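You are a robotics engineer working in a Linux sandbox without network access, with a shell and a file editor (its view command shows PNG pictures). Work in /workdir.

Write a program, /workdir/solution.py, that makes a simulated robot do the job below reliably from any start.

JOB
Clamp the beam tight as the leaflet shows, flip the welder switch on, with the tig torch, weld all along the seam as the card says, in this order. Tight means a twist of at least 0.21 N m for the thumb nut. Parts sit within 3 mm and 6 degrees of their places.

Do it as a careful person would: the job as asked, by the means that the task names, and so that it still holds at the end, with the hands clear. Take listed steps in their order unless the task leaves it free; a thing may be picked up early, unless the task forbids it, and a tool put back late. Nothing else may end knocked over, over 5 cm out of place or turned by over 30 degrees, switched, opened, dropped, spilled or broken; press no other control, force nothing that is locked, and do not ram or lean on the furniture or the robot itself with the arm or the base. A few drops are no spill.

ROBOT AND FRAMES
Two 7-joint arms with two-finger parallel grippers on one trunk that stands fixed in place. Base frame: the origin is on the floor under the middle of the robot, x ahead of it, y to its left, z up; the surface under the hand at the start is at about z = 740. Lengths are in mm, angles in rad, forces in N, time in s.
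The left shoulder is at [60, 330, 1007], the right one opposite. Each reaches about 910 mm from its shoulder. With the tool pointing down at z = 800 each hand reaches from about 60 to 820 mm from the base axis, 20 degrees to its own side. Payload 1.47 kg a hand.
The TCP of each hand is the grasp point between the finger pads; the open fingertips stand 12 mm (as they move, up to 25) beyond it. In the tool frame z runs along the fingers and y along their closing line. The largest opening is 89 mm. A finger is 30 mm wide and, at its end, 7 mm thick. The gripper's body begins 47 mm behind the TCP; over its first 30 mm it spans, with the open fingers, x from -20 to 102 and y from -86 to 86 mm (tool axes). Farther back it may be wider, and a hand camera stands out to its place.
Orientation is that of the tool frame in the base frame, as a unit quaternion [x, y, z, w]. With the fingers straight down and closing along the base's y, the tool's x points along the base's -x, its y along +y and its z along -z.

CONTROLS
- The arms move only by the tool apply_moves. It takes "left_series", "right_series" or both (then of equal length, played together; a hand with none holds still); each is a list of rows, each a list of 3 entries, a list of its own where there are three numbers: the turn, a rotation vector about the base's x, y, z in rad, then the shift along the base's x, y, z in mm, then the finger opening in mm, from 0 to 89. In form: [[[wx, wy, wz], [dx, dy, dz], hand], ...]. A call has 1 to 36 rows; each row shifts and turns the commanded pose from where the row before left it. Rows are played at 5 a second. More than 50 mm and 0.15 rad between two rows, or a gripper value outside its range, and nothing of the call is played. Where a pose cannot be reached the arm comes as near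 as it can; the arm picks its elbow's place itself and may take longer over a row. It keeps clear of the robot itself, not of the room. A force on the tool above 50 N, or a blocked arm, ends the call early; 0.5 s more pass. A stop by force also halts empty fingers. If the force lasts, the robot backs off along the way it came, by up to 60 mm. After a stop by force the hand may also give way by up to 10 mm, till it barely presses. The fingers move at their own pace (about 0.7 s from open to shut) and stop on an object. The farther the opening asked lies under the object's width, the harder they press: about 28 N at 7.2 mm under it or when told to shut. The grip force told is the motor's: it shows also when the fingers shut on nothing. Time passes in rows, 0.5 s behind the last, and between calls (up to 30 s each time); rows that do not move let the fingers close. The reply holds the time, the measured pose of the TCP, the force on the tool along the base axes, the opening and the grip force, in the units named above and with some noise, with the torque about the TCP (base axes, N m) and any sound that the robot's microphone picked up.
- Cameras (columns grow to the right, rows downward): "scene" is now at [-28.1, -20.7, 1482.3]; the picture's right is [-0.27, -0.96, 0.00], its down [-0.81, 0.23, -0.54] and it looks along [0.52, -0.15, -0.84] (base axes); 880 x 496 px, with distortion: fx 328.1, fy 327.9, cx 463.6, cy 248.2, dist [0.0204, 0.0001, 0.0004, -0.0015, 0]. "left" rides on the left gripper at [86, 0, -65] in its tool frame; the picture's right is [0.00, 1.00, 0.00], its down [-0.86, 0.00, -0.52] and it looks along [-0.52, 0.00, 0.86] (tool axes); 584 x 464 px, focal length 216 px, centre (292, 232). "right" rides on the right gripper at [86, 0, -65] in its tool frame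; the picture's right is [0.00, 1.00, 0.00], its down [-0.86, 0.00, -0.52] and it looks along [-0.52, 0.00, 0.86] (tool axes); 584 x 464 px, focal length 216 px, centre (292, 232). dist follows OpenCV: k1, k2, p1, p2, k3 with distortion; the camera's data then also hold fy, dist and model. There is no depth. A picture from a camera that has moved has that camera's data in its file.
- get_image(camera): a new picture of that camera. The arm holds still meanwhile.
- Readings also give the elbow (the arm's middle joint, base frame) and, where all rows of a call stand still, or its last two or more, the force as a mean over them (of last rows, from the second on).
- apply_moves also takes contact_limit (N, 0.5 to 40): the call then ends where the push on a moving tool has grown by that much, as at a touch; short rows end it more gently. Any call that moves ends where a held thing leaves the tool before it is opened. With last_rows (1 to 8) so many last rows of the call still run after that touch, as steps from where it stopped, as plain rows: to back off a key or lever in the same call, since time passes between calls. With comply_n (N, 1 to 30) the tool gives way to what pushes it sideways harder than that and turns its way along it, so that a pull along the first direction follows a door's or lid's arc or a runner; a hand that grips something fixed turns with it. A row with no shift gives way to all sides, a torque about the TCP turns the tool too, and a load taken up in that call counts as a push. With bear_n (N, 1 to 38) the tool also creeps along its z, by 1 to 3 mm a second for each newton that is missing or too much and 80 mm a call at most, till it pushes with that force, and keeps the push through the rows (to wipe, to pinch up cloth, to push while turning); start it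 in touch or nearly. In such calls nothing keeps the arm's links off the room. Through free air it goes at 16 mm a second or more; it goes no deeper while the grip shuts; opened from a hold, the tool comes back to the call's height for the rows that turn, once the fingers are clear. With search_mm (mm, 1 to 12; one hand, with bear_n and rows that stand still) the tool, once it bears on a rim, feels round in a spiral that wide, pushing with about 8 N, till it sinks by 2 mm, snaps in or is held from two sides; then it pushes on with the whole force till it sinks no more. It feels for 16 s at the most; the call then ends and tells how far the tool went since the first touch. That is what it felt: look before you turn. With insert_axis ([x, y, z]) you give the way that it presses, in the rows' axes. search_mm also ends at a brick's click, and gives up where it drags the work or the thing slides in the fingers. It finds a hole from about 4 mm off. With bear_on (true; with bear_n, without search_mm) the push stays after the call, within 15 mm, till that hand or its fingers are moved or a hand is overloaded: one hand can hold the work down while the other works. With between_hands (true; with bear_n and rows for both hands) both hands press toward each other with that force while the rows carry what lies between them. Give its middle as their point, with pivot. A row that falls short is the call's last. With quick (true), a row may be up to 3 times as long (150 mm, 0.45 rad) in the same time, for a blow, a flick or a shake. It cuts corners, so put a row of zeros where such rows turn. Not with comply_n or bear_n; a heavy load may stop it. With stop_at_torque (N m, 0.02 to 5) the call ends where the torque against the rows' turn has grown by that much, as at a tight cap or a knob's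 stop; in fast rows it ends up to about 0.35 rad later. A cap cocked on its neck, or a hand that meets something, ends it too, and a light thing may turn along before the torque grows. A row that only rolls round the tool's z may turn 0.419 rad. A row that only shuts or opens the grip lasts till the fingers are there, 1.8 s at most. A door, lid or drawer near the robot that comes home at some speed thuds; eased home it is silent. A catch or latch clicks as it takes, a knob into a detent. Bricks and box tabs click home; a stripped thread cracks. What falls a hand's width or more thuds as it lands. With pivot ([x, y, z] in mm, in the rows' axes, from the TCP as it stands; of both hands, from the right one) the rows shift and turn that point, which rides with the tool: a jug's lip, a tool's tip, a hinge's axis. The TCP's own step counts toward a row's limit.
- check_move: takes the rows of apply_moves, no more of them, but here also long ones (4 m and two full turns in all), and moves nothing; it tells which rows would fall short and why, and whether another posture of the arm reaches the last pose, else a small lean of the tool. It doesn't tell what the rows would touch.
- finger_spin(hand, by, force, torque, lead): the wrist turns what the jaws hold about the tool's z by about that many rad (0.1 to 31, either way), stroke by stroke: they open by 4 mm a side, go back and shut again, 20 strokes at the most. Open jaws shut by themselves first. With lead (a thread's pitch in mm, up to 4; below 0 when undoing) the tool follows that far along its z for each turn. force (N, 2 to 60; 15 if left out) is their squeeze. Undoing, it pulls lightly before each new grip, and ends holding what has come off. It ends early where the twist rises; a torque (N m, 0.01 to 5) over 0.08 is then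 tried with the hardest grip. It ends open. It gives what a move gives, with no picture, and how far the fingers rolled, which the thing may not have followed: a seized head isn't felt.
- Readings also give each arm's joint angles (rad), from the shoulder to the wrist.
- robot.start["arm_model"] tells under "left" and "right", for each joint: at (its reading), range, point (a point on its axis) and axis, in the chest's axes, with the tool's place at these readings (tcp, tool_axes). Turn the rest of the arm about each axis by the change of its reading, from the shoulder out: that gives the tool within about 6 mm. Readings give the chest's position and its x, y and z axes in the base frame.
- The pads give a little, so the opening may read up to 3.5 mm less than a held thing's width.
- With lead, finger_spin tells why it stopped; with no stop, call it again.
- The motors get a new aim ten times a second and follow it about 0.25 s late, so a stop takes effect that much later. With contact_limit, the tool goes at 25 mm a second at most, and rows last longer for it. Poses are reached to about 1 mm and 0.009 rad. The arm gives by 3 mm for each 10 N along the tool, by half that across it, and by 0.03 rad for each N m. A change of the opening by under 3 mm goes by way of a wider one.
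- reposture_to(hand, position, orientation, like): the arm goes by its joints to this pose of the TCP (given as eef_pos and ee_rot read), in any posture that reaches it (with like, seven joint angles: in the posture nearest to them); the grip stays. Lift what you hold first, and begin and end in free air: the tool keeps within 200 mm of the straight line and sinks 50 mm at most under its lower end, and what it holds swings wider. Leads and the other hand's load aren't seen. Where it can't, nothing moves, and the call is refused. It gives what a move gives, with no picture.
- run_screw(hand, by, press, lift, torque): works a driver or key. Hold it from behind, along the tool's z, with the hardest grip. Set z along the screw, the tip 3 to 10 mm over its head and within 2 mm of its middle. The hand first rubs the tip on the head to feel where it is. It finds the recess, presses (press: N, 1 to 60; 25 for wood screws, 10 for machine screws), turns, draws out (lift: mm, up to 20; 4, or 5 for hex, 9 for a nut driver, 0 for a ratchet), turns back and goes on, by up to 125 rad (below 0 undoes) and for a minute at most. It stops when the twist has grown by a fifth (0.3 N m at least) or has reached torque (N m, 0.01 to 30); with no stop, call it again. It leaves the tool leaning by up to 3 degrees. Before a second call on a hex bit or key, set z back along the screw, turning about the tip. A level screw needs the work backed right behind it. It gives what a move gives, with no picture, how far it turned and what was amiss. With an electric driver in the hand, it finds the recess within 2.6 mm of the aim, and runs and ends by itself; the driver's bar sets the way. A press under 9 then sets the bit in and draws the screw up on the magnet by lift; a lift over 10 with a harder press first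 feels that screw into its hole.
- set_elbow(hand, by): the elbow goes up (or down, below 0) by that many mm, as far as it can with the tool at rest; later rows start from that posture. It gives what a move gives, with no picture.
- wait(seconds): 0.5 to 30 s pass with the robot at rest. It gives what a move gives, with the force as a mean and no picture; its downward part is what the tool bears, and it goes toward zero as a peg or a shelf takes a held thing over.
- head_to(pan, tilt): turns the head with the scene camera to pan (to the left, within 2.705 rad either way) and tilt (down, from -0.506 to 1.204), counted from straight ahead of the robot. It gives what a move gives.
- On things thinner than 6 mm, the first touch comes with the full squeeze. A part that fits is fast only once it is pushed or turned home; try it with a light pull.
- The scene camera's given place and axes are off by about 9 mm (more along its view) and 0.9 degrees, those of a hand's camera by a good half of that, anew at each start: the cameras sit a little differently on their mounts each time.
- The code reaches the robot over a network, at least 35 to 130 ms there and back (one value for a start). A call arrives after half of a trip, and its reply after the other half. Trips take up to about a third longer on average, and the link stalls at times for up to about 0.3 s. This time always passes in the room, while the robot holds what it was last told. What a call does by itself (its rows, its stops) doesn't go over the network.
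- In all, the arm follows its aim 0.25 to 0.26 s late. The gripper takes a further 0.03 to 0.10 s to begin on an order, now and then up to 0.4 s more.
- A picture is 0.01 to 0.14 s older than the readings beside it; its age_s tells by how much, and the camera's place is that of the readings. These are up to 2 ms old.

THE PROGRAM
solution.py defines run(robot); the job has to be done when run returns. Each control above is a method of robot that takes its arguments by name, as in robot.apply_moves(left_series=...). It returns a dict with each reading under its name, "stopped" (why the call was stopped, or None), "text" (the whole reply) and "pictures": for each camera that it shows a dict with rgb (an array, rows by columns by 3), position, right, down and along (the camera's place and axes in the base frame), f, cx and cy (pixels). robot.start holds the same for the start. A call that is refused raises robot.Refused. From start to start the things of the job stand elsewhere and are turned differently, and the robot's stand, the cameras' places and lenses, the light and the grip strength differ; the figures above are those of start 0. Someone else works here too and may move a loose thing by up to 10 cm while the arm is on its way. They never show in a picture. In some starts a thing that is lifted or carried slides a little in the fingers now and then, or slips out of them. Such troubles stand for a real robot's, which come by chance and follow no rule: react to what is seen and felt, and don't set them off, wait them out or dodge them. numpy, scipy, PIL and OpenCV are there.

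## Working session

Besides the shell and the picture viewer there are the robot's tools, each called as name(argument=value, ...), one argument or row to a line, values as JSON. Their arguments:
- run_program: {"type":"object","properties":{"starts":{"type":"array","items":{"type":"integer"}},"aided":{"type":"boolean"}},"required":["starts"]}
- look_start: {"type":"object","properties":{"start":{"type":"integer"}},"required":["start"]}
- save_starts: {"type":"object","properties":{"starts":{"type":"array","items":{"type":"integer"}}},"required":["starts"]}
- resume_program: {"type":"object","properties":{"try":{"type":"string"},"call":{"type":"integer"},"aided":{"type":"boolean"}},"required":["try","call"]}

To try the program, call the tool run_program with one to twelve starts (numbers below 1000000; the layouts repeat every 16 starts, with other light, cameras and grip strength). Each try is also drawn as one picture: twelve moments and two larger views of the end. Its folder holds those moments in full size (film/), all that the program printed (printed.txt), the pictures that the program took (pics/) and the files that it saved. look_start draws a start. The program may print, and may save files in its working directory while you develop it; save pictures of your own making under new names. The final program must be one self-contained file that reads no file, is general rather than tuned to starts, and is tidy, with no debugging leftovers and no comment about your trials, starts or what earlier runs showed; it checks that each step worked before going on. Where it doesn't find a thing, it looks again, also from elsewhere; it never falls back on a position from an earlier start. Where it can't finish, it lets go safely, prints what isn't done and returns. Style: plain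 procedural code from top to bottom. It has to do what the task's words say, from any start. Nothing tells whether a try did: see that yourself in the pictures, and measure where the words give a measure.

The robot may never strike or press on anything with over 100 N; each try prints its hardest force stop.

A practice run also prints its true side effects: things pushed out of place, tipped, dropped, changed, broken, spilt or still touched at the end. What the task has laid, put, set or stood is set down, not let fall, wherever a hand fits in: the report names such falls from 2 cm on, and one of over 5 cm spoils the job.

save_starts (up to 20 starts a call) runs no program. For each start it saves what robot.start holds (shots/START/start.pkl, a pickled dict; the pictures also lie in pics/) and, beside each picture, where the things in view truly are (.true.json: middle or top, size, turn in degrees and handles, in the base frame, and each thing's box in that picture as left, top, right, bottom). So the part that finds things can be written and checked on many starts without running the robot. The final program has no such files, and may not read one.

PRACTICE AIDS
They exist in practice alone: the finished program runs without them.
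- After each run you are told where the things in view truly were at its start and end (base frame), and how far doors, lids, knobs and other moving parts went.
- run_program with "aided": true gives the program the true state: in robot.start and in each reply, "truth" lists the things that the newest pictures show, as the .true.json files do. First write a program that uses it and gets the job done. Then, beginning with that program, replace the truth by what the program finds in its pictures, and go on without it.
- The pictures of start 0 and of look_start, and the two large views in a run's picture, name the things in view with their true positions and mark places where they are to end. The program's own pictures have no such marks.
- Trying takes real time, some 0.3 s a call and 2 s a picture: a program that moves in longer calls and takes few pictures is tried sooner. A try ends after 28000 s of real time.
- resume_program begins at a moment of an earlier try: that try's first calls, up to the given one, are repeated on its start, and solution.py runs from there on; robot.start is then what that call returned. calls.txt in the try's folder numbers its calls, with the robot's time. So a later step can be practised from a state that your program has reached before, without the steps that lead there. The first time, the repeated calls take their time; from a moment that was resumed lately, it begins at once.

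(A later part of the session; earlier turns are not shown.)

```bash
cd /workdir; cat build.sh; wc -l src/*.py; cat src/01*.py src/02*.py src/03*.py src/04*.py
```

```text
#!/bin/bash
# build.sh [tail files]: joins src/*.py (and any dev tails) into solution.py
cd /workdir; python3 - "$@" <<'P'
import sys,glob
parts=[open(f).read().rstrip()+'\n' for f in sorted(glob.glob('src/[0-9]*.py'))+sys.argv[1:]]
open('solution.py','w').write('\n\n'.join(parts))
P
python3 -m py_compile solution.py && wc -l solution.py
   63 src/01_head.py
   68 src/02_geom.py
   71 src/03_robot.py
  197 src/04_plan.py
  142 src/05_vision.py
  107 src/06_jig.py
  288 src/07_find.py
  332 src/08_handle.py
  233 src/09_finish.py
   40 src/10_run.py
 1541 total
"""Clamp the beam in its jig, switch the welder on and TIG-weld the seam.

Lengths are in mm and angles in rad; a pose is a 4 x 4 matrix. The jig's frame has its
origin on the bench under the jig's middle, y along the beam to the left and z up.
A part's frame has its origin in the part's middle, x along its length and z up.
"""
import itertools
import math
from types import SimpleNamespace

import cv2
import numpy as np
from scipy.ndimage import gaussian_filter1d, map_coordinates, maximum_filter1d, uniform_filter1d
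from scipy.optimize import least_squares
from scipy.spatial.transform import Rotation

HANDS = ("left", "right")
OTHER = {"left": "right", "right": "left"}
SIDE = {"left": 1, "right": -1}
UP = np.array([0.0, 0.0, 1.0])
FINGERS_DOWN = np.diag([-1.0, 1.0, -1.0, 1.0])
WIDE_OPEN = 89.0
CAMERA_ON_TOOL = np.array([[0, -0.856, -0.517, 86], [1, 0, 0, 0], [0, -0.517, 0.856, -65], [0, 0, 0, 1]])
BENCH_HEIGHT = 740.0
MAP_CELL = 3.0

# The jig: heights, and its blue locators as (x, y, half length in x, half length in y).
PLATE_TOP = 12.0
BEAM_TOP = 37.0
STRAP_TOP = 51.0
THREAD_START = 58.0
STUD_TOP = 65.0
STUD_X = 42.0
THREAD_PITCH = 1.25
LOCATORS = ([(x, y, 7.1, 14.1) for x in (-32.57, 32.57) for y in (-120, 120)]
            + [(x, y, 7.1, 9.1) for x in (-32.57, 32.57) for y in (-212.8, 212.8)]
            + [(0, y, 14.1, 7.05) for y in (-232.95, 232.95)])

# The things to be gripped: their size, and how far the fingertips reach down from the top.
SIZE = {"run-off piece": (50, 25, 25), "tube": (400, 25, 25), "strap": (50, 24, 14), "nut": (29, 29, 17),
        "switch": (40, 12, 20), "torch": (110, 20, 20)}
GRIP_DEPTH = {"run-off piece": 10.5, "tube": 11.5, "strap": 11.0, "nut": 14.0, "switch": 16.0, "torch": 19.0}
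TUBE_WEIGHT = 4.2

# The torch, from the middle of its handle: the handle's rear edge, the electrode's tip and the way it points.
HANDLE_REAR = -56.0
TORCH_TIP = np.array([107.5, 0.0, -57.3])
TORCH_RAKE = math.radians(15)

# Heights over the bench: the torch's handle in its rest, and the foot of the switch's bar.
TORCH_REST = 76.0
KNOB_FOOT = 48.0

# The job's measures: torques in N m (tight is 0.21), the seam's half length, and the arc's length and speeds.
FULL_TORQUE = 0.42
LEAST_TORQUE = 0.27
SEAM_END = 200.0
ARC_LENGTH = 3.5
STARTING_SPEED = 4.6
WELDING_SPEED = 5.95

# What is known of the robot and the bench; run() fills it in.
S = SimpleNamespace()
# ---------------------------------------------------------------- geometry

def pose(place=(0, 0, 0), turn=(0, 0, 0)):
    result = np.eye(4)
    result[:3, :3] = cv2.Rodrigues(np.array(turn, float))[0]
    result[:3, 3] = place
    return result


def inverse(frame):
    return np.linalg.inv(frame)


def length(vectors):
    return np.linalg.norm(vectors, axis=-1)


def mapped(frame, points):
    return np.asarray(points, float) @ frame[:3, :3].T + frame[:3, 3]


def shifted(frame, by):
    return pose(by) @ frame


def turned(frame, turn, about):
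    return pose(about, turn) @ pose(-about) @ frame


def step_between(start, end):
    """The shift and the turn, in the base's axes, that lead from one pose to another."""
    return end[:3, 3] - start[:3, 3], Rotation.from_matrix(end[:3, :3] @ start[:3, :3].T).as_rotvec()


def stepped(frame, shift, turn):
    return shifted(turned(frame, turn, frame[:3, 3]), shift)


def yaw_of(frame):
    return math.atan2(frame[1, 0], frame[0, 0])


def wrapped(angle, period=2 * math.pi):
    return (angle + period / 2) % period - period / 2


def on_jig(x, y, z, yaw=0.0):
    return S.jig @ pose((x, y, z), yaw * UP)


def in_jig(frame):
    """The place of a pose in the jig's frame."""
    return mapped(inverse(S.jig), frame[:3, 3])


def corners(size):
    return np.array(list(itertools.product((-0.5, 0.5), repeat=3))) * size


def ring(radius, z, count=24):
    angles = np.arange(count) * 2 * math.pi / count
    return np.c_[radius * np.cos(angles), radius * np.sin(angles), np.full(count, z)]


def filled_box(frame, size, spacing=9.0):
    """Points all through a box."""
    axes = [np.linspace(-side / 2, side / 2, math.ceil(side / spacing) + 1) for side in size]
    return mapped(frame, np.stack(np.meshgrid(*axes), -1).reshape(-1, 3))
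# ---------------------------------------------------------------- readings and simple moves

def command(name, **arguments):
    S.now = getattr(S.robot, name)(**arguments)
    return S.now


def tool_reading(hand):
    return pose(S.now[hand + "_eef_pos"], Rotation.from_quat(S.now[hand + "_ee_rot"]).as_rotvec())


def tool(hand):
    """The tool's pose, its axes brought into line with those last given for its camera."""
    return stepped(tool_reading(hand), 0 * UP, S.bias[hand])


def width(hand):
    return S.now[hand + "_grip_width"]


def joints(hand):
    return np.array(S.now[hand + "_joint angles"], float)


def force(hand):
    return np.array(S.now[hand + "_wrist_force"], float)


def finger_length(opening):
    """How far the fingertips stand beyond the TCP: the links swing forward as they close."""
    return 12 + 55 * (math.sqrt(1 - ((opening / 2 - 9) / 55) ** 2) - math.cos(0.70))


def row(shift, turn, opening):
    return [[float(v) for v in turn], [float(v) for v in shift], float(opening)]


def fell_short():
    return "out of reach" in S.now["text"]


def play(hand, poses, step=45.0, turn_step=0.14, **options):
    """Move the tool through the poses. True if it came all the way."""
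    rows, ends, at = [], [], S.aim[hand]
    for goal in poses:
        shift, turn = step_between(at, goal)
        count = max(1, math.ceil(length(shift) / step), math.ceil(length(turn) / turn_step))
        rows += [row(shift / count, turn / count, S.opening[hand])] * count
        at = goal
    for first in range(0, len(rows), 36):
        command("apply_moves", **{hand + "_series": rows[first:first + 36]}, **options)
        if S.now["stopped"] or fell_short():
            S.aim[hand] = tool(hand)
            return False
    shift, turn = step_between(at, tool(hand))
    S.aim[hand] = stepped(at, 0.3 * shift, 0.3 * turn)
    return True


def feel(hand, shift, limit, speed=8.0):
    """Go straight on till the force has grown by the limit. True if something was touched."""
    start, direction = S.aim[hand], shift / length(shift)
    if play(hand, [shifted(start, shift)], step=speed / 5, contact_limit=limit):
        return False
    S.aim[hand] = shifted(start, direction * (direction @ (tool(hand)[:3, 3] - start[:3, 3])))
    return bool(S.now["stopped"])


def grip(hand, opening):
    S.opening[hand] = opening
    command("apply_moves", **{hand + "_series": [row(0 * UP, 0 * UP, opening)]})
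# ---------------------------------------------------------------- reach and clearance

def shoulder(hand):
    return np.array(S.arm[hand]["point"][0]) + S.chest


def bearing(hand, places):
    away = np.asarray(places) - shoulder(hand)
    return np.arctan2(away[..., 1], away[..., 0])


def arm_chain(hand, angles):
    """For rows of joint angles: the tool's poses, and a point and the axis of each joint."""
    arm = S.arm[hand]
    link = np.tile(pose(S.chest), (len(angles), 1, 1))
    points, axes = [], []
    for joint in range(7):
        point, axis = np.array(arm["point"][joint]), np.array(arm["axis"][joint])
        points.append(link[:, :3, :3] @ point + link[:, :3, 3])
        axes.append(link[:, :3, :3] @ axis)
        swing = np.tile(np.eye(4), (len(angles), 1, 1))
        swing[:, :3, :3] = Rotation.from_rotvec(np.outer(angles[:, joint] - arm["at"][joint], axis)).as_matrix()
        swing[:, :3, 3] = point - swing[:, :3, :3] @ point
        link = link @ swing
    at_rest = pose(arm["tcp"])
    at_rest[:3, :3] = np.array(arm["tool_axes"]).T
    return link @ at_rest, np.stack(points, 1), np.stack(axes, 1)


def postures(hand, goals):
    """Elbow-up joint angles for each pose, and a cost that is infinite where they don't reach it."""
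    goals = np.array(goals).reshape(-1, 4, 4)
    angles = np.tile([0, 0.3, 0, 1.9, 0, 1.0, 0], (len(goals), 1))
    angles[:, 0] = S.arm[hand]["axis"][0][2] * bearing(hand, goals[:, :3, 3] - 247 * goals[:, :3, 2])
    free = [0, 1, 3, 4, 5]
    for _ in range(22):
        reached, points, axes = arm_chain(hand, angles)
        error = np.c_[(goals - reached)[:, :3, 3] / 300, (goals - reached)[:, :3, 2]]
        slopes = np.concatenate([np.cross(axes, reached[:, None, :3, 3] - points) / 300,
                                 np.cross(axes, reached[:, None, :3, 2])], 2)[:, free]
        change = np.linalg.solve(slopes @ slopes.transpose(0, 2, 1) + 1e-3 * np.eye(5), slopes @ error[..., None])
        angles[:, free] += change[..., 0] / np.maximum(1, np.abs(change).max(1) / 0.35)
    twist = (np.cross(reached[:, :3, 0], goals[:, :3, 0]) * axes[:, 6]).sum(1)
    angles[:, 6] = np.arctan2(twist, (reached[:, :3, 0] * goals[:, :3, 0]).sum(1))
    stretch = length(points[:, 5] - points[:, 0])
    limits = np.array(S.arm[hand]["range"])
    good = ((length(error) < 3e-3) & (stretch < 641) & (stretch > 175) & (angles[:, 5] > 0.2)
            & (np.abs(angles[:, 6]) < 2.8) & (angles > limits[:, 0] + 0.06).all(1) & (angles < limits[:, 1] - 0.06).all(1))
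    excess = np.c_[(stretch - 600) / 25, (245 - stretch) / 50, (np.abs(angles[:, 6]) - 2.2) / 0.5,
                   (np.abs(angles[:, 4]) - 0.7) / 0.6, (0.45 - angles[:, 5]) / 0.15]
    return angles, np.where(good, (np.maximum(excess, 0) ** 2).sum(1) + 0.02 * np.abs(angles[:, 6]), np.inf)


def hand_boxes(opening):
    """One half (y >= 0) of the gripper as boxes in the tool frame: low corners, high corners."""
    pad, tip = opening / 2, finger_length(opening)
    boxes = np.array([[-15, pad, tip - 21, 15, pad + 7, tip],
                      [-15, pad, tip - 38, 15, pad + 14, tip - 21],
                      [-18, pad, -47, 18, pad + 30, tip - 38],
                      [-20, 0, -77, 40, pad + 42, -47],
                      [40, 0, -77, 102, 30, -47],
                      [-42, 0, -250, 102, 66, -77]])
    return boxes[:, :3], boxes[:, 3:]


def body(kind):
    """The boxes that a thing fills, each as its middle and its size."""
    if kind == "torch":
        return np.array([[(0, 0, 0), (170, 20, 20)], [(94, 0, -12), (32, 16, 91)]], float)
    return np.array([[(0, 0, 0), SIZE[kind]]], float)


def points_of(part):
    return np.concatenate([filled_box(part.pose @ pose(middle), size) for middle, size in body(part.kind)])


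def obstacles(ignored=None):
    """Points of everything on the bench but the given part."""
    return np.concatenate(list(S.fixtures.values()) + [points_of(part) for part in S.parts if part is not ignored])


def gap_to_box(points, low, high):
    outside = np.maximum(low - points, points - high)
    return (length(np.maximum(outside, 0)) + np.minimum(outside.max(1), 0)).min(initial=99.0)


def clearance(goal, opening, points):
    """The least distance between the gripper at that pose and the points."""
    local = (points - goal[:3, 3]) @ goal[:3, :3]
    local[:, 1] = np.abs(local[:, 1])
    local = local[(local[:, 1] < 140) & (local[:, 2] < 80) & (np.abs(local[:, 0] - 30) < 125)]
    return min(gap_to_box(local, low, high) for low, high in zip(*hand_boxes(opening)))


def room_round(kind, frame, points):
    """The least distance between a thing at that pose and the points."""
    local = mapped(inverse(frame), points)
    return min(gap_to_box(local, middle - size / 2, middle + size / 2) for middle, size in body(kind))


def pose_costs(hand, goals, opening, points, room):
    """How awkward each pose is: for the arm, and for want of that much room round the gripper."""
    costs = postures(hand, goals)[1]
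    for index in np.flatnonzero(np.isfinite(costs)):
        gap = clearance(goals[index], opening, points)
        costs[index] += 3 * max(0, 1 - gap / room) ** 2 + 4 * (gap < 0) if gap > -3 else np.inf
    return costs


def lean_and_heading(frame):
    """A tool pose as its lean from straight down (a rotation vector) and its turn about the vertical."""
    axis = np.cross(-UP, frame[:3, 2])
    lean = axis * math.atan2(length(axis), -frame[2, 2]) / max(length(axis), 1e-9)
    return lean, yaw_of(pose(turn=-lean) @ frame @ FINGERS_DOWN)


def winding(hand, frames, rolls):
    """The hand's heading at these poses and wrist angles, counted on over full turns (up to a constant)."""
    return bearing(hand, frames[..., :3, 3]) - np.dot(S.arm[hand]["axis"][6], S.arm[hand]["tool_axes"][2]) * rolls


def way_between(hand, start, end):
    """Poses from start to end that turn the hand the way round that its wrist allows."""
    (lean_a, heading_a), (lean_b, heading_b) = lean_and_heading(start), lean_and_heading(end)
    rolls = postures(hand, [start, end])[0][:, 6]
    rolls[0] = joints(hand)[6] + wrapped(rolls[0] - joints(hand)[6])
    rough = np.diff(winding(hand, np.array([start, end]), rolls))[0]
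    spin = rough + wrapped(heading_b - heading_a - rough)
    shift = end[:3, 3] - start[:3, 3]
    count = max(1, math.ceil(length(shift) / 30), math.ceil((abs(spin) + length(lean_b - lean_a)) / 0.135))
    return [pose(start[:3, 3] + share * shift, lean_a + share * (lean_b - lean_a))
            @ pose(turn=(heading_a + share * spin) * UP) @ FINGERS_DOWN for share in np.arange(1, count + 1) / count]


def raised(hand, frame, height):
    """The pose lifted to at least that height over the bench, and drawn in as far as the arm needs."""
    lifted = shifted(frame, max(0, S.jig[2, 3] + height - frame[2, 3]) * UP)
    angle = bearing(hand, frame[:3, 3])
    pulls = np.arange(0, 120, 8)
    options = [shifted(lifted, -pull * np.array([math.cos(angle), math.sin(angle), 0])) for pull in pulls]
    return options[np.argmin(postures(hand, options)[1] + pulls / 10)]


# ---------------------------------------------------------------- longer moves

def swing_to(hand, goal):
    """Go by the joints to a pose in free air, ending with the elbow up. True if the robot did."""
    try:
        command("reposture_to", hand=hand, position=goal[:3, 3].tolist(), like=postures(hand, goal)[0][0].tolist(),
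                orientation=Rotation.from_matrix(goal[:3, :3]).as_quat().tolist())
    except S.robot.Refused:
        return False
    S.aim[hand] = tool(hand)
    return not S.now["stopped"]


def travel(hand, goal, opening):
    """Take the empty hand to a pose over the bench, where it has that opening. True if it got there."""
    park(OTHER[hand])
    was_parked, S.parked[hand] = S.parked[hand], False
    direct, points = way_between(hand, S.aim[hand], goal), obstacles()
    if (not was_parked and len(direct) <= 12 and abs(joints(hand)[2]) < 0.6 and np.isfinite(postures(hand, direct)[1]).all()
            and min(clearance(frame, gap, points) for frame in direct for gap in (width(hand), opening)) > 15):
        S.opening[hand] = opening
        if play(hand, direct):
            return True
    height = 340 if was_parked else 190
    play(hand, [raised(hand, S.aim[hand], height)])
    above = raised(hand, goal, height)
    S.opening[hand] = opening
    return (swing_to(hand, above) or play(hand, way_between(hand, S.aim[hand], above))) and play(hand, [goal])


def park(hand):
    """Take the empty hand up and out to its own side."""
    if S.parked[hand]:
        return
    play(hand, [raised(hand, S.aim[hand], 340)])
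    angle = 1.2 * SIDE[hand]
    place = shoulder(hand) + [400 * math.cos(angle), 400 * math.sin(angle), 100]
    aside = pose(place, (angle + math.pi) * UP) @ FINGERS_DOWN
    if not (swing_to(hand, aside) or play(hand, way_between(hand, S.aim[hand], aside))):
        raise RuntimeError(f"the {hand} arm can't be taken aside")
    S.parked[hand] = True


def viewpoint(hand, target, distance, heading):
    """A pose the arm can take from which its camera has the target well in view, or None."""
    upright = pose(turn=heading * UP) @ FINGERS_DOWN
    eye = target - distance * np.array([0.26 * math.cos(heading), 0.26 * math.sin(heading), -0.966])
    upright[:3, 3] = eye - upright[:3, :3] @ CAMERA_ON_TOOL[:3, 3]
    angle = bearing(hand, target)
    inward = np.array([math.sin(angle), -math.cos(angle), 0])
    changes = np.array(list(itertools.product(np.arange(-0.3, 0.8, 0.1), (0, -0.4, 0.4, -0.8, 0.8))))
    options = [turned(turned(upright, spin * UP, target), lean * inward, target) for lean, spin in changes]
    costs = pose_costs(hand, options, WIDE_OPEN, obstacles(), 45) + np.abs(changes) @ [2, 1]
    return options[costs.argmin()] if costs.min() < 6 else None
```

```bash
cd /workdir; cat src/08*.py
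```

```text
# ---------------------------------------------------------------- choosing a grasp

def grasps(kind):
    """Ways to hold a thing across its width, as poses of the tool in its frame, and what each costs."""
    pad = filled_box(pose((finger_length(SIZE[kind][1]) - 10) * UP), (30, 0, 20), 1.0)
    offsets = {"tube": (-23, 23), "strap": (0, -5, 5)}.get(kind, (0,))
    frames, costs = [], []
    for pitch, offset in itertools.product(np.radians(range(-50, 51, 10)), offsets):
        frame = pose(turn=(0, pitch, 0)) @ FINGERS_DOWN
        x, _, z = mapped(frame, pad).T
        top = z.min() + GRIP_DEPTH[kind]
        frames.append(shifted(frame, (offset - x[z <= top].mean(), 0, SIZE[kind][2] / 2 - top)))
        costs.append(abs(pitch) + 3 * pitch ** 2 + abs(offset) / 30)
    return np.array(frames), np.array(costs)


def stand_ins(kind, frame, leeway):
    """Poses that serve for the given one, by the part's symmetry or a turn within the leeway, and their costs."""
    yaws = np.radians(range(0, 360, 30 if kind == "nut" else 180))
    changes = list(itertools.product(yaws, (0, -0.5, 0.5, -1, 1) if any(leeway) else (0,)))
    frames = [frame @ pose(turn=yaw * UP) @ pose(turn=share * np.array(leeway)) for yaw, share in changes]
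    return np.array(frames), np.array([3 + 3 * abs(share) if share else 0 for _, share in changes])


def rate_grasps(hand, frames, holds, opening, points, room):
    """The cost and the hand's winding for each grasp (rows) of the part at each pose (columns)."""
    goals = (frames @ holds[:, None]).reshape(-1, 4, 4)
    windings = winding(hand, goals, postures(hand, goals)[0][:, 6])
    return pose_costs(hand, goals, opening, points, room).reshape(len(holds), -1), windings.reshape(len(holds), -1)


def plan_move(part, source, target):
    """The cheapest way for one hand to take the part from the source pose to the target pose."""
    kind, points, plans = part.kind, obstacles(part), []
    holds, hold_costs = grasps(kind)
    sources, source_costs = stand_ins(kind, source, (0, 0, 0.4 * (kind in ("run-off piece", "strap"))))
    targets, target_costs = stand_ins(kind, target, (0.26 * (kind == "tube"), 0, 0))
    for hand in HANDS:
        leaving, winding_after = rate_grasps(hand, targets, holds, SIZE[kind][1] + 7, points, 3)
        for margin in (22, 10) if np.isfinite(leaving).any() else ():
            taking, winding_before = rate_grasps(hand, sources, holds, SIZE[kind][1] + margin, points, 8)
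            spin = np.abs(winding_after[:, None] - winding_before[..., None])
            costs = (hold_costs[:, None, None] + (taking + source_costs)[..., None] + (leaving + target_costs)[:, None]
                     + 0.15 * spin + 30 * (spin > 2) * (kind == "tube") + (margin < 22) + 0.7 * S.parked[hand])
            h, s, t = np.unravel_index(costs.argmin(), costs.shape)
            plans.append(SimpleNamespace(part=part, hand=hand, grasp=holds[h], source=sources[s], target=targets[t],
                                         opening=SIZE[kind][1] + margin, cost=costs.min(), final=True))
    return min(plans, key=lambda plan: plan.cost, default=SimpleNamespace(cost=math.inf))


def plan_next_move(part, target):
    """A move to the target; where that is awkward or the part lies askew, one to a spot from which it is easy."""
    is_tube = part.kind == "tube"
    askew = part.pose[2, 2] < 0.995 or is_tube and in_jig(part.pose)[2] > 15
    best = SimpleNamespace(cost=math.inf) if askew else plan_move(part, part.pose, target)
    spots = [part.first_pose] if askew else []
    if best.cost > 8 and not is_tube:
        spots += [on_jig(0, y, ground_height(0, y) + SIZE[part.kind][2] / 2, yaw)
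                  for y in (-168, -62, 62, 168) for yaw in (0, math.pi / 2)]
    for spot in spots:
        plan = plan_move(part, part.pose, spot)
        plan.final = False
        plan.cost += 3 + (plan_move(part, spot, target).cost if plan.cost < best.cost else 0)
        best = min(best, plan, key=lambda option: option.cost)
    return best


# ---------------------------------------------------------------- taking, carrying and letting go

def backed_off(frame):
    return frame @ pose(-55 * UP)


def holding(plan):
    return abs(width(plan.hand) - SIZE[plan.part.kind][1]) < 4


def close_on(plan):
    """From just above it, put the fingers round the thing and shut them. True if they hold it."""
    hand, goal = plan.hand, plan.source @ plan.grasp
    play(hand, [goal @ pose(-28 * UP)], step=15)
    if play(hand, [goal], step=4, contact_limit=6):
        grip(hand, 0)
        if holding(plan):
            S.held = plan
            return True
        grip(hand, plan.opening)
    play(hand, [backed_off(goal)], step=15)
    return False


def take(plan):
    """Go to the thing, see that it is still there, and grip it. True if the hand holds it.

    A tube is too long and shiny to be judged from close by; it is weighed in the hand instead.
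    """
    hand, part = plan.hand, plan.part
    if not travel(hand, backed_off(plan.source @ plan.grasp), plan.opening):
        return False
    if part.kind != "tube":
        seen, score = fit_part([look(hand)], part.kind, part.pose)
        shift, turn = step_between(part.pose, seen)
        if score < 0.45 or length(shift) > 8 or length(turn) > 0.15:
            return False
        plan.source, part.pose = stepped(plan.source, shift, turn), seen
    return close_on(plan)


def balanced(plan):
    """Whether the held tube's weight hangs where its middle is thought to be."""
    torque = np.mean([command("wait", seconds=0.5)[plan.hand + "_wrist_torque"] for _ in range(4)], 0)
    middle = tool(plan.hand)[:3, 3] + 1000 * np.cross(torque, UP) / TUBE_WEIGHT
    return holding(plan) and abs((middle - held_pose(plan)[:3, 3]) @ held_pose(plan)[:3, 0]) < 9


def carry(plan, goal):
    """Carry the held thing to above that pose, no higher than the way needs. True if it got there."""
    hand, kind, points = plan.hand, plan.part.kind, obstacles(plan.part)

    def clear(frame):
        held = frame @ inverse(plan.grasp)
        return (mapped(held, corners(SIZE[kind]))[:, 2].min() > S.jig[2, 3] + 35
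                and room_round(kind, held, points) > 9 and clearance(frame, width(hand), points) > 9)

    way = np.array([S.aim[hand]] + way_between(hand, S.aim[hand], goal @ plan.grasp))
    for frame in way:
        while not clear(frame):
            frame[2, 3] += 3
    way[:, 2, 3] = maximum_filter1d(way[:, 2, 3], 3)
    arrived = play(hand, way[:1], step=12) and play(hand, way[1:])
    return holding(plan) and (arrived or not S.now["stopped"] and play(hand, way[-1:]))


def held_pose(plan):
    return tool(plan.hand) @ inverse(plan.grasp)


def let_go(plan):
    """Open the fingers a little and draw the hand back."""
    plan.part.pose, S.held = held_pose(plan), None
    grip(plan.hand, SIZE[plan.part.kind][1] + 7)
    play(plan.hand, [backed_off(S.aim[plan.hand])], step=14)


# ---------------------------------------------------------------- seating the parts

def lower(plan, start, slack):
    """Feel the part down from that high over its target, searching round where it lands short. True once it is down."""
    hand, goal = plan.hand, plan.target @ plan.grasp
    play(hand, [shifted(goal, start * UP)], step=5, contact_limit=6)
    for _ in range(4):
        feel(hand, (goal[2, 3] - S.aim[hand][2, 3] - 9) * UP, 5, speed=10)
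        if tool(hand)[2, 3] - goal[2, 3] < slack or not holding(plan):
            return holding(plan)
        command("apply_moves", **{hand + "_series": [row(0 * UP, 0 * UP, 0)] * 2},
                bear_n=6, search_mm=4, insert_axis=[0, 0, -1])
        S.aim[hand] = tool(hand)
        play(hand, [shifted(S.aim[hand], 2.5 * UP)])
    return False


def seat_run_off_piece(plan):
    """Down between the locators, then out against the end stop, which leaves the tubes all the room there is."""
    outward = S.jig[:3, 1] * np.sign(in_jig(plan.target)[1])
    plan.target = shifted(plan.target, -2 * outward)
    if not lower(plan, 17, 7):
        return False
    play(plan.hand, [shifted(S.aim[plan.hand], 1.5 * UP)])
    feel(plan.hand, 14 * outward, 3, speed=4)
    feel(plan.hand, -3 * UP, 3, speed=4)
    return True


def seat_tube(plan):
    """One end first, against its run-off piece; then level, over to the far side, and down."""
    hand, side, across = plan.hand, SIDE[plan.hand], S.jig[:3, 0]
    toward_end = side * S.jig[:3, 1]
    level = shifted(plan.target, 5 * UP - 3 * across)
    raised_middle = shifted(level, (52.5 - in_jig(level)[2]) * UP - 8 * toward_end)
    slanted = stepped(raised_middle, 0 * UP, -0.07 * side * across) @ plan.grasp
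    above = shifted(slanted, (S.aim[hand][2, 3] - slanted[2, 3]) * UP)
    if not balanced(plan) or not play(hand, [above, slanted], step=5, turn_step=0.025, contact_limit=5):
        return False
    if not feel(hand, 20 * toward_end, 2.5, speed=6):
        return False
    level = shifted(level, ((S.aim[hand] - slanted)[:3, 3] @ toward_end - 9.6) * toward_end)
    play(hand, [level @ plan.grasp], step=3, turn_step=0.01, contact_limit=8)
    if feel(hand, 6 * across, 3, speed=4):
        play(hand, [shifted(S.aim[hand], -0.4 * across)])
    feel(hand, (plan.target[2, 3] - held_pose(plan)[2, 3] - 5) * UP, 6)
    return held_pose(plan)[2, 3] - plan.target[2, 3] < 7


def seat(plan):
    """Put the held part on its target. True if it went all the way down."""
    kind = plan.part.kind
    if not plan.final:
        return lower(plan, 5, 8)
    if kind == "run-off piece":
        return seat_run_off_piece(plan)
    if kind == "tube":
        return seat_tube(plan)
    return lower(plan, STUD_TOP + 3 - in_jig(plan.target)[2] + SIZE[kind][2] / 2, 4.5 if kind == "nut" else 8)


def tube_lies_home(plan):
    """Press on the tube's middle with the fingertips: its top must be at the beam's height."""
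    hand, over = plan.hand, plan.target @ plan.grasp
    tips = mapped(over, corners((30, 16, 0)) + finger_length(2) * UP)
    touching = shifted(over, (S.jig[2, 3] + BEAM_TOP - tips[:, 2].min()) * UP)
    grip(hand, 2)
    touched = play(hand, [shifted(touching, 28 * UP)], step=15) and feel(hand, -37 * UP, 5, speed=12)
    home = touched and abs(tool(hand)[2, 3] - touching[2, 3]) < 4
    play(hand, [shifted(S.aim[hand], 5 * UP), backed_off(touching)], step=20)
    return home


def lies_home(plan, place):
    """Whether the part that was let go is seen, or felt, to be in its place."""
    kind = plan.part.kind
    if kind == "tube":
        return tube_lies_home(plan)
    seen, score = fit_part([look(plan.hand)], kind, place)
    shift, turn = step_between(place, seen)
    return score > 0.4 and length(shift) < 2.8 and length(turn) < math.radians(5)


# ---------------------------------------------------------------- parts that have gone astray

def put_back(plan):
    """Set a part that can't be seated down where it lay, so that it can be taken afresh."""
    if holding(plan) and carry(plan, plan.source):
        feel(plan.hand, (plan.source[2, 3] - held_pose(plan)[2, 3] - 9) * UP, 5, speed=15)
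    let_go(plan)


def press_on(part, spot, pull=0 * UP):
    """Set the shut fingertips on the part near that spot, and drag them by the pull. Returns the height felt."""
    points, goals, costs = obstacles(part), [], []
    for heading, pitch in itertools.product(np.radians(range(0, 360, 30)), (0, -0.3, 0.3, -0.6, 0.6)):
        frame = pose(spot, (yaw_of(part.pose) + heading) * UP) @ pose(turn=(0, pitch, 0)) @ FINGERS_DOWN
        goals.append(frame @ pose((15 * np.sign(pitch), 0, -finger_length(2))))
        costs.append(4 * abs(pitch) + 0.5 * abs(math.cos(heading)))
    costs = np.array([sum(pose_costs(hand, [shifted(goal, by) for goal in goals], 2, points, 6) for by in (0 * UP, pull))
                      + costs + 0.7 * S.parked[hand] for hand in HANDS])
    hand, goal = HANDS[costs.min(1).argmin()], goals[costs.min(0).argmin()]
    if costs.min() == math.inf or not travel(hand, shifted(goal, 42 * UP), 2):
        raise RuntimeError(f"a {part.kind} is out of reach")
    touched = feel(hand, -60 * UP, 4, speed=12)
    height = spot[2] - S.jig[2, 3] + tool(hand)[2, 3] - goal[2, 3]
    if touched and pull.any():
        play(hand, [shifted(S.aim[hand], pull)], step=2, bear_n=5, contact_limit=15)
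        S.aim[hand] = tool(hand)
    play(hand, [shifted(S.aim[hand], 50 * UP)], step=15)
    return height


def drag_clear(part):
    """Drag a part that the fingers can't get round the way that gives it most room."""
    middle, points = part.pose[:3, 3], obstacles(part)
    standing = points[points[:, 2] > points_of(part)[:, 2].min() + 4]

    def gain(pull):
        rooms = [room_round(part.kind, shifted(part.pose, share * pull), standing) for share in (0.2, 0.4, 0.7, 1)]
        return np.minimum(rooms, 20).sum() + 100 * on_bench(middle + 2 * pull) - length(middle + pull - S.chest) / 20

    press_on(part, mapped(part.pose, SIZE[part.kind][2] / 2 * UP), max(ring(35, 0), key=gain))


def work_tube_home(tube, place):
    """Bring a second tube that has fallen on its gap down into it. True once it is felt to lie there.

    With one end up on a run-off piece it is dragged toward the other; wedged on an edge, it is twisted square.
    """
    for _ in range(4):
        right, left = (press_on(tube, mapped(place, (x, 0, 25))) - BEAM_TOP for x in (-70, 70))
        if min(right, left) < -3 or max(right, left) < 3:
            return min(right, left) > -3
        if abs(right - left) > 4:
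            press_on(tube, mapped(place, (45, 0, 25)), 20 * np.sign(right - left) * place[:3, 0])
            continue
        plan = plan_move(tube, place @ pose((55, 3, 5), (-0.7, 0, 0)), place @ pose((55, 0, 12)))
        if left > 11 or plan.cost == math.inf or not take(plan):
            return False
        play(plan.hand, [plan.target @ plan.grasp], turn_step=0.04, contact_limit=20)
        let_go(plan)
    return False


# ---------------------------------------------------------------- laying the parts in

def install(kind, place, release_height=0.0):
    """Bring the handier of the loose parts of that kind to its place, letting go that high over it."""
    target, misses = shifted(place, release_height * UP), 0
    loose = [part for part in S.parts if part.kind == kind and not part.done]
    part = min(loose, key=lambda one: plan_move(one, one.pose, target).cost + length((one.pose - place)[:3, 3]) / 200)
    for _ in range(12):
        plan = plan_next_move(part, target)
        if plan.cost == math.inf or misses == 2:
            drag_clear(part)
            misses = 0
        elif not take(plan):
            misses += 1
        elif not (carry(plan, plan.target) and seat(plan)):
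            put_back(plan)
            misses = 0
        else:
            let_go(plan)
            misses = 0
            if plan.final and lies_home(plan, place):
                break
            if not plan.final and kind != "tube":
                part.pose = plan.target
                continue
        if release_height and length((part.pose - place)[:2, 3]) < 60 and work_tube_home(part, place):
            break
        find_again(part)
    else:
        raise RuntimeError(f"a {kind} won't go into its place")
    part.pose, part.done = place, True


def lay_in_parts():
    """The parts in the leaflet's order. The second tube leaves no room for a finger, so it slides down the last bit."""
    for y in (-213.4, 213.4):
        install("run-off piece", on_jig(0, y, 24.5))
    install("tube", on_jig(13.0, 0, 24.5, math.pi / 2))
    install("tube", on_jig(-12.4, 0, 24.5, math.pi / 2), GRIP_DEPTH["tube"] + 0.5)
    for x in (STUD_X, -STUD_X):
        install("strap", on_jig(x, 0, STRAP_TOP - SIZE["strap"][2] / 2))
    for x in (STUD_X, -STUD_X):
        install("nut", on_jig(x, 0, THREAD_START + SIZE["nut"][2] / 2))
```

```bash
cd /workdir; cat src/07*.py
```

```text
# ---------------------------------------------------------------- finding the parts

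def features_of(kind):
    """The convex shapes by whose outlines a thing is known, each with its colour; the main one first."""
    if kind == "tube":
        return [(corners((400, 21, 0)) + 12.5 * UP, "bright")]
    if kind == "nut":
        return [(np.concatenate([ring(14.4, -4.3), ring(14.4, 8.5)]), "red"), (ring(4.2, 8.5), "dark")]
    if kind == "strap":
        return [(corners(SIZE[kind]), "green"), (ring(4.75, 7), "dark")]
    if kind == "knob":
        return [(np.concatenate([ring(20, 0), ring(20, -8)]), "red")]
    if kind == "torch":
        cup = np.concatenate([ring(5.2, 7.6), ring(7.5, 23.7), ring(7.5, 70)])
        return [(np.concatenate([corners((110, 20, 15)), corners((110, 15, 20))]), "dark"),
                (mapped(pose(TORCH_TIP, (0, -TORCH_RAKE, 0)), cup), "pink")]
    return [(np.concatenate([corners(size) for size in ((50, 25, 20), (50, 23.5, 23.5), (50, 20, 25))]), "dark")]


def fit_outlines(views, features, guess, spreads, spans):
    """Fit the features to the edges of their colours.

    The spreads tell how far the pose may be from the guess: three shifts and three turns, in its own axes.
    Returns the pose, and the share of the main outline in view that has an edge on it.
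    """
    scales = np.append(spreads, [0.5] * len(features))

    def placed(values):
        return guess @ pose(*(values * scales)[:6].reshape(2, 3))

    def errors(values, found):
        frame, widening = placed(values), (values * scales)[6:]
        return np.concatenate([edge_errors(view, edges, frame) - widening[k] for k, view, edges in found] + [0.3 * values])

    values = np.zeros(len(scales))
    for span in spans:
        frame = placed(values)
        found = [(k, view, edges_near(view, *outline(view, shape, frame), frame, colour, span))
                 for k, (shape, colour) in enumerate(features) for view in views]
        for _ in range(4):
            misses = errors(values, found)
            slopes = np.array([errors(values + nudge, found) - misses for nudge in 1e-3 * np.eye(len(values))]) / 1e-3
            weights = 1 / (1 + (4 * misses / span) ** 2)
            weights[-len(values):] = 10
            values -= np.linalg.solve(slopes * weights @ slopes.T, slopes * weights @ misses)
    main = found[:len(views)]
    hits = (np.abs(errors(values, main)[:-len(values)]) < 1).sum()
    return placed(values), hits / max(sum(edges[3] for _, _, edges in main), 20)


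def nearest_views(views, place):
    showing = [view for view in views if sampled(view.free, project(view, [place]))[0]]
    return sorted(showing, key=lambda view: length(view.given[:3, 3] - place))[:4]


def fit_part(views, kind, guess):
    """The pose near the guess, at its height, that fits the nearest views best, and how well it does (0 to 1)."""
    views = nearest_views(views, guess[:3, 3])
    if not views:
        return guess, 0.0
    round_part = kind in ("nut", "knob")
    return fit_outlines(views, features_of(kind), guess, (10, 10, 0, 0, 0, 0 if round_part else 0.6), (6, 4, 2))


def fit_fallen(views, kind, guess):
    """As fit_part, but the part may lie on top of something or lean on it, where that fits clearly better."""
    fits, views = [fit_part(views, kind, guess)], nearest_views(views, guess[:3, 3])
    roll, pitch = (0, 0.05) if kind == "tube" else (0.5, 0.5)
    starts = ((20, 0, 0), (8, roll, 0), (8, -roll, 0), (12, 0, pitch), (12, 0, -pitch))
    for rise, *tilt in starts if views and fits[0][1] < 0.85 else ():
        frame, score = fit_outlines(views, features_of(kind), guess @ pose(rise * UP, (*tilt, 0)),
                                    (10, 10, 10, roll, pitch, 0.5 * (kind != "nut")), (6, 4, 2))
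        if frame[2, 3] > S.jig[2, 3] + SIZE[kind][2] / 2:
            fits.append((frame, score - 0.15))
    return max(fits, key=lambda fit: fit[1])


def on_bench(places):
    """Whether the places lie on the stretch of bench round the jig, in front of the leaflet and the card."""
    local = mapped(inverse(S.jig), places)
    return (local[..., 0] > -275) & (local[..., 0] < 235) & (np.abs(local[..., 1]) < 590)


def ground_height(x, y):
    """How high over the bench a loose part would rest at these places of the jig's frame."""
    has_beam = sum(part.kind == "tube" and part.done for part in S.parts) == 2
    return np.maximum(PLATE_TOP * ((abs(x) < 72) & (abs(y) < 245)), has_beam * BEAM_TOP * ((abs(x) < 26) & (abs(y) < 226)))


def map_from_above(views, colour, height):
    """The views laid together as a map, that high over the ground: its cells' places, and how much they have the colour."""
    x, y = np.meshgrid(*[np.arange(-200, 201) * MAP_CELL] * 2)
    places = mapped(S.jig, np.stack([x, y, ground_height(x, y) + height], -1))
    total, weight = np.zeros(x.shape), np.full(x.shape, 1e-3)
    for view in views:
        pixels = project(view, places)
        seen = sampled(view.free, pixels).astype(float)
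        if colour in ("bright", "dark"):
            shade = np.log(sampled(cv2.blur(view.rgb[..., 2], (2, 2)), pixels + 0.5) + 30)
            if colour == "dark":
                shade = -np.log(sampled(view.rgb.max(2), pixels) + 30)
            shade -= cv2.blur(shade * seen, (31, 31)) / (cv2.blur(seen, (31, 31)) + 1e-6)
        else:
            shade = sampled(1.0 * mask_of(view, colour), pixels)
        trust = seen * on_bench(places) * (300 / length(places - view.given[:3, 3])).clip(0, 1.3) ** 4
        total, weight = total + trust * shade, weight + trust
    return places, (total / weight).astype(np.float32)


def tube_guesses(views):
    """Poses of the long bright bands on the map."""
    _, shades = map_from_above(views, "bright", 25)
    middle, bands = len(shades) // 2, []
    for degrees in range(-90, 90, 2):
        swing = cv2.getRotationMatrix2D((middle, middle), degrees, 1)
        shade = cv2.warpAffine(shades, swing, shades.shape)
        top, flank = cv2.blur(shade, (5, 5)), cv2.blur(shade, (5, 1))
        ridge = (top - np.maximum(np.roll(flank, 5, 0), np.roll(flank, -5, 0))).clip(-0.1, 0.15)
        band = uniform_filter1d(ridge, round(SIZE["tube"][0] / MAP_CELL), axis=1)
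        for line, column in np.argwhere((band == cv2.dilate(band, np.ones((15, 151)))) & (band > 0.06)):
            x, y = (cv2.invertAffineTransform(swing) @ [column, line, 1] - middle) * MAP_CELL
            guess = on_jig(x, y, ground_height(x, y) + 12.5, math.radians(degrees))
            if on_bench(mapped(guess, corners((340, 0, 0)))).all():
                bands.append((band[line, column], guess))
    return distinct(bands, "tube")[:4]


def snap_to_edges(views, place):
    """How much of a run-off piece's outline can be laid on a dark patch's rim near that place, and at which pose.

    The worst of its two ends and its sides counts.
    """
    shape, best = features_of("run-off piece")[0][0], (0, None)
    shifts, views = filled_box(np.eye(4), (54, 54, 0), 2.5), nearest_views(views, place)
    for yaw in np.radians(range(0, 180, 10)) if views else ():
        frame, rim, in_view = pose(place, yaw * UP), 0, 0
        for view in views:
            points, normals = outline(view, shape, frame)
            some = np.linspace(0, len(points) - 1, 24).astype(int)
            pixels = project(view, mapped(frame, points[some]) + shifts[:, None])
            across = normals[some] * (1 + 400 / length(view.given[:3, 3] - place))
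            inner, outer = (sampled(view.rgb[..., 1], pixels + side * across) for side in (-1, 1))
            seen, stretches = 1.0 * sampled(view.free, pixels), np.trunc(points[some, :1] / 24.9) == [-1, 0, 1]
            rim += (seen * (10 * (outer - inner) / (inner + 30)).clip(0, 1)) @ stretches
            in_view += seen @ stretches
        support = (rim / np.maximum(in_view, 5)).min(1)
        if support.max() > best[0]:
            best = support.max(), shifted(frame, shifts[support > support.max() - 0.02].mean(0))
    return best


def small_part_guesses(views, kind):
    """Poses of the spots on the map that stand out most by the part's colour."""
    places, shades = map_from_above(views, features_of(kind)[0][1], SIZE[kind][2] / 2)
    spots = cv2.GaussianBlur(shades, (0, 0), 3.5) - cv2.GaussianBlur(shades, (0, 0), 9)
    peaks = (spots == cv2.dilate(spots, np.ones((11, 11)))) & (spots > 0.04)
    best = places[peaks][np.argsort(-spots[peaks])[:24]]
    if kind == "run-off piece":
        heels = mapped(S.jig, [(-62, 0, 25), (62, 0, 25)])
        snaps = [snap_to_edges(views, place) for place in best]
        return [frame for support, frame in snaps if support > 0.65 and length(heels - frame[:3, 3]).min() > 25]
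    return [pose(place, yaw * UP) for place in best for yaw in np.radians(range(0, 180, 180 if kind == "nut" else 45))]


def overlap(one, other, kind):
    """Whether two poses are too near each other to be those of two parts."""
    offset = mapped(inverse(one), other[:3, 3])
    return abs(offset[1]) < 20 and abs(offset[0]) < max(20, SIZE[kind][0] / 2)


def distinct(scored, kind):
    """The poses of (score, pose) pairs, best first, without those that overlap a better one."""
    kept = []
    for _, frame in sorted(scored, key=lambda pair: -pair[0]):
        if not any(overlap(other, frame, kind) for other in kept):
            kept.append(frame)
    return kept


def sightings(views, kind, fit=fit_part, hints=()):
    """The poses of the parts of that kind that the views show on the jig's side of the torch, best first."""
    guesses = [*hints, *(tube_guesses(views) if kind == "tube" else small_part_guesses(views, kind))]
    fits = [fit(views, kind, guess) for guess in guesses if in_jig(guess)[1] > in_jig(S.torch.pose)[1] + 20]
    return distinct([(score, frame) for frame, score in fits if score > 0.55], kind)


def nearer_hand(place):
    return min(HANDS, key=lambda hand: length(place - shoulder(hand)) + 200 * S.parked[hand])


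def more_views(near=None):
    """Views taken one after another: of the place where a thing was last, then of the whole bench."""
    stations = [] if near is None else [(near, 310, math.pi), (near, 260, math.pi / 2)]
    for heading in (math.pi, math.pi / 2):
        stations += [(on_jig(x, y, 15)[:3, 3], 320, heading)
                     for x, y in ((50, 390), (-150, 0), (-130, 390), (130, 40), (-60, -260))]
    for target, distance, heading in stations:
        yield from look_at(nearer_hand(target), target, distance, yaw_of(S.jig) + heading)


def search(what, finder, views, near=None):
    """What the finder makes of the views; while that is nothing, views from elsewhere are added to them."""
    found, further = finder(views) if views else None, more_views(near)
    while found is None:
        views.append(next(further, None))
        if views[-1] is None:
            raise RuntimeError(f"{what} can't be found")
        found = finder(views)
    return found


def find_pair(views, kind):
    found = sightings(views, kind)
    return found[:2] if len(found) >= 2 else None


def find_again(part):
    """Look for a part that isn't where it was thought to be, with its twin blanked out of the views."""
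    twin = next(other for other in S.parts if other.kind == part.kind and other is not part)
    last = part.pose[:3, 3] * [1, 1, 0] + (S.jig[2, 3] + 15) * UP
    as_left = pose(part.pose[:3, 3], yaw_of(part.pose) * UP)

    def finder(views):
        blank_out(views[-1], mapped(twin.pose, corners(SIZE[part.kind])))
        found = sightings(views, part.kind, fit_fallen, [as_left]) if len(views) > 1 else []
        found = [frame for frame in found if not overlap(twin.pose, frame, part.kind)
                 and length(frame[:3, 3] - last) < 130 * len(views)]
        return min(found, key=lambda frame: length(frame[:3, 3] - last), default=None)

    part.pose = search(f"a {part.kind}", finder, [], last)


def find_switch(views):
    """The pose of the red disc under the switch's bar, known by the yellow box all round it."""
    guesses = []
    for view in views:
        for place in on_level(view, blobs(mask_of(view, "red"), 80), KNOB_FOOT + 5):
            box = sampled(view.rgb, project(view, ring(33, -9) + place))
            if on_bench(place) and (tint(box, "yellow") > 0).mean() > 0.5:
                guesses.append((-length(view.given[:3, 3] - place), pose(place - 5 * UP)))
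    fits = [fit_part(views, "knob", guess) for guess in distinct(guesses, "nut")]
    return next((frame for frame, score in fits if score > 0.35), None)


def find_torch(views):
    """The pose of the torch, known by its pink cup and the dark handle that leads from it over the yellow rest."""
    cup = mapped(pose(TORCH_TIP, (0, -TORCH_RAKE, 0)), 17 * UP)
    handle, guesses = np.outer(np.arange(-48, 49, 4), [1, 0, 0]), []
    for view in views:
        places = on_level(view, blobs(mask_of(view, "pink"), 25), TORCH_REST + cup[2])
        dark = cv2.blur((view.rgb.max(2) < 0.8 * np.median(view.rgb[:280].max(2))) * 1.0 * view.free, (15, 15))
        yellow = cv2.blur(1.0 * mask_of(view, "yellow"), (15, 15))
        for place in places[on_bench(places)]:
            options = [pose(place, yaw * UP) @ pose(-cup) for yaw in np.radians(np.arange(360))]
            lines = np.array([mapped(option, handle) for option in options])
            scores = sampled(dark, project(view, lines)).mean(1) * sampled(yellow, project(view, lines - 73 * UP)).mean(1)
            if scores.max() > 0.15:
                guesses.append(options[scores.argmax()])
    fits = [fit_part(views, "torch", guess) for guess in guesses]
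    frame, score = max(fits, key=lambda fit: fit[1], default=(None, 0))
    return frame if score > 0.55 else None


def set_switch(knob):
    S.switch = SimpleNamespace(kind="switch", pose=shifted(knob, SIZE["switch"][2] / 2 * UP), done=False)
    S.parts.append(S.switch)
    S.fixtures["switch box"] = filled_box(shifted(knob, -26 * UP), (96, 84, 44))


def set_torch(frame):
    S.torch = SimpleNamespace(kind="torch", pose=frame, done=False)
    S.parts.append(S.torch)
    S.fixtures["torch rest"] = np.concatenate([filled_box(frame @ pose((x, 0, -37)), (6, 30, 78)) for x in (-48, 48)])


def survey():
    """Find the jig, the welder's switch, the torch and the eight loose parts."""
    find_jig()
    views = []
    calibrate("right", views)
    views += look_at("right", on_jig(-120, -400, 60)[:3, 3], 240, yaw_of(S.jig) + math.pi)
    set_switch(search("the welder's switch", find_switch, views))
    set_torch(search("the torch", find_torch, views))
    calibrate("left", views)
    views += look_at("left", on_jig(50, 390, 15)[:3, 3], 320, yaw_of(S.jig) + math.pi)
    for kind in ("nut", "strap", "run-off piece", "tube"):
        pair = search(f"the second {kind}", lambda views, kind=kind: find_pair(views, kind), views)
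        S.parts += [SimpleNamespace(kind=kind, pose=frame, first_pose=frame, done=False) for frame in pair]
```

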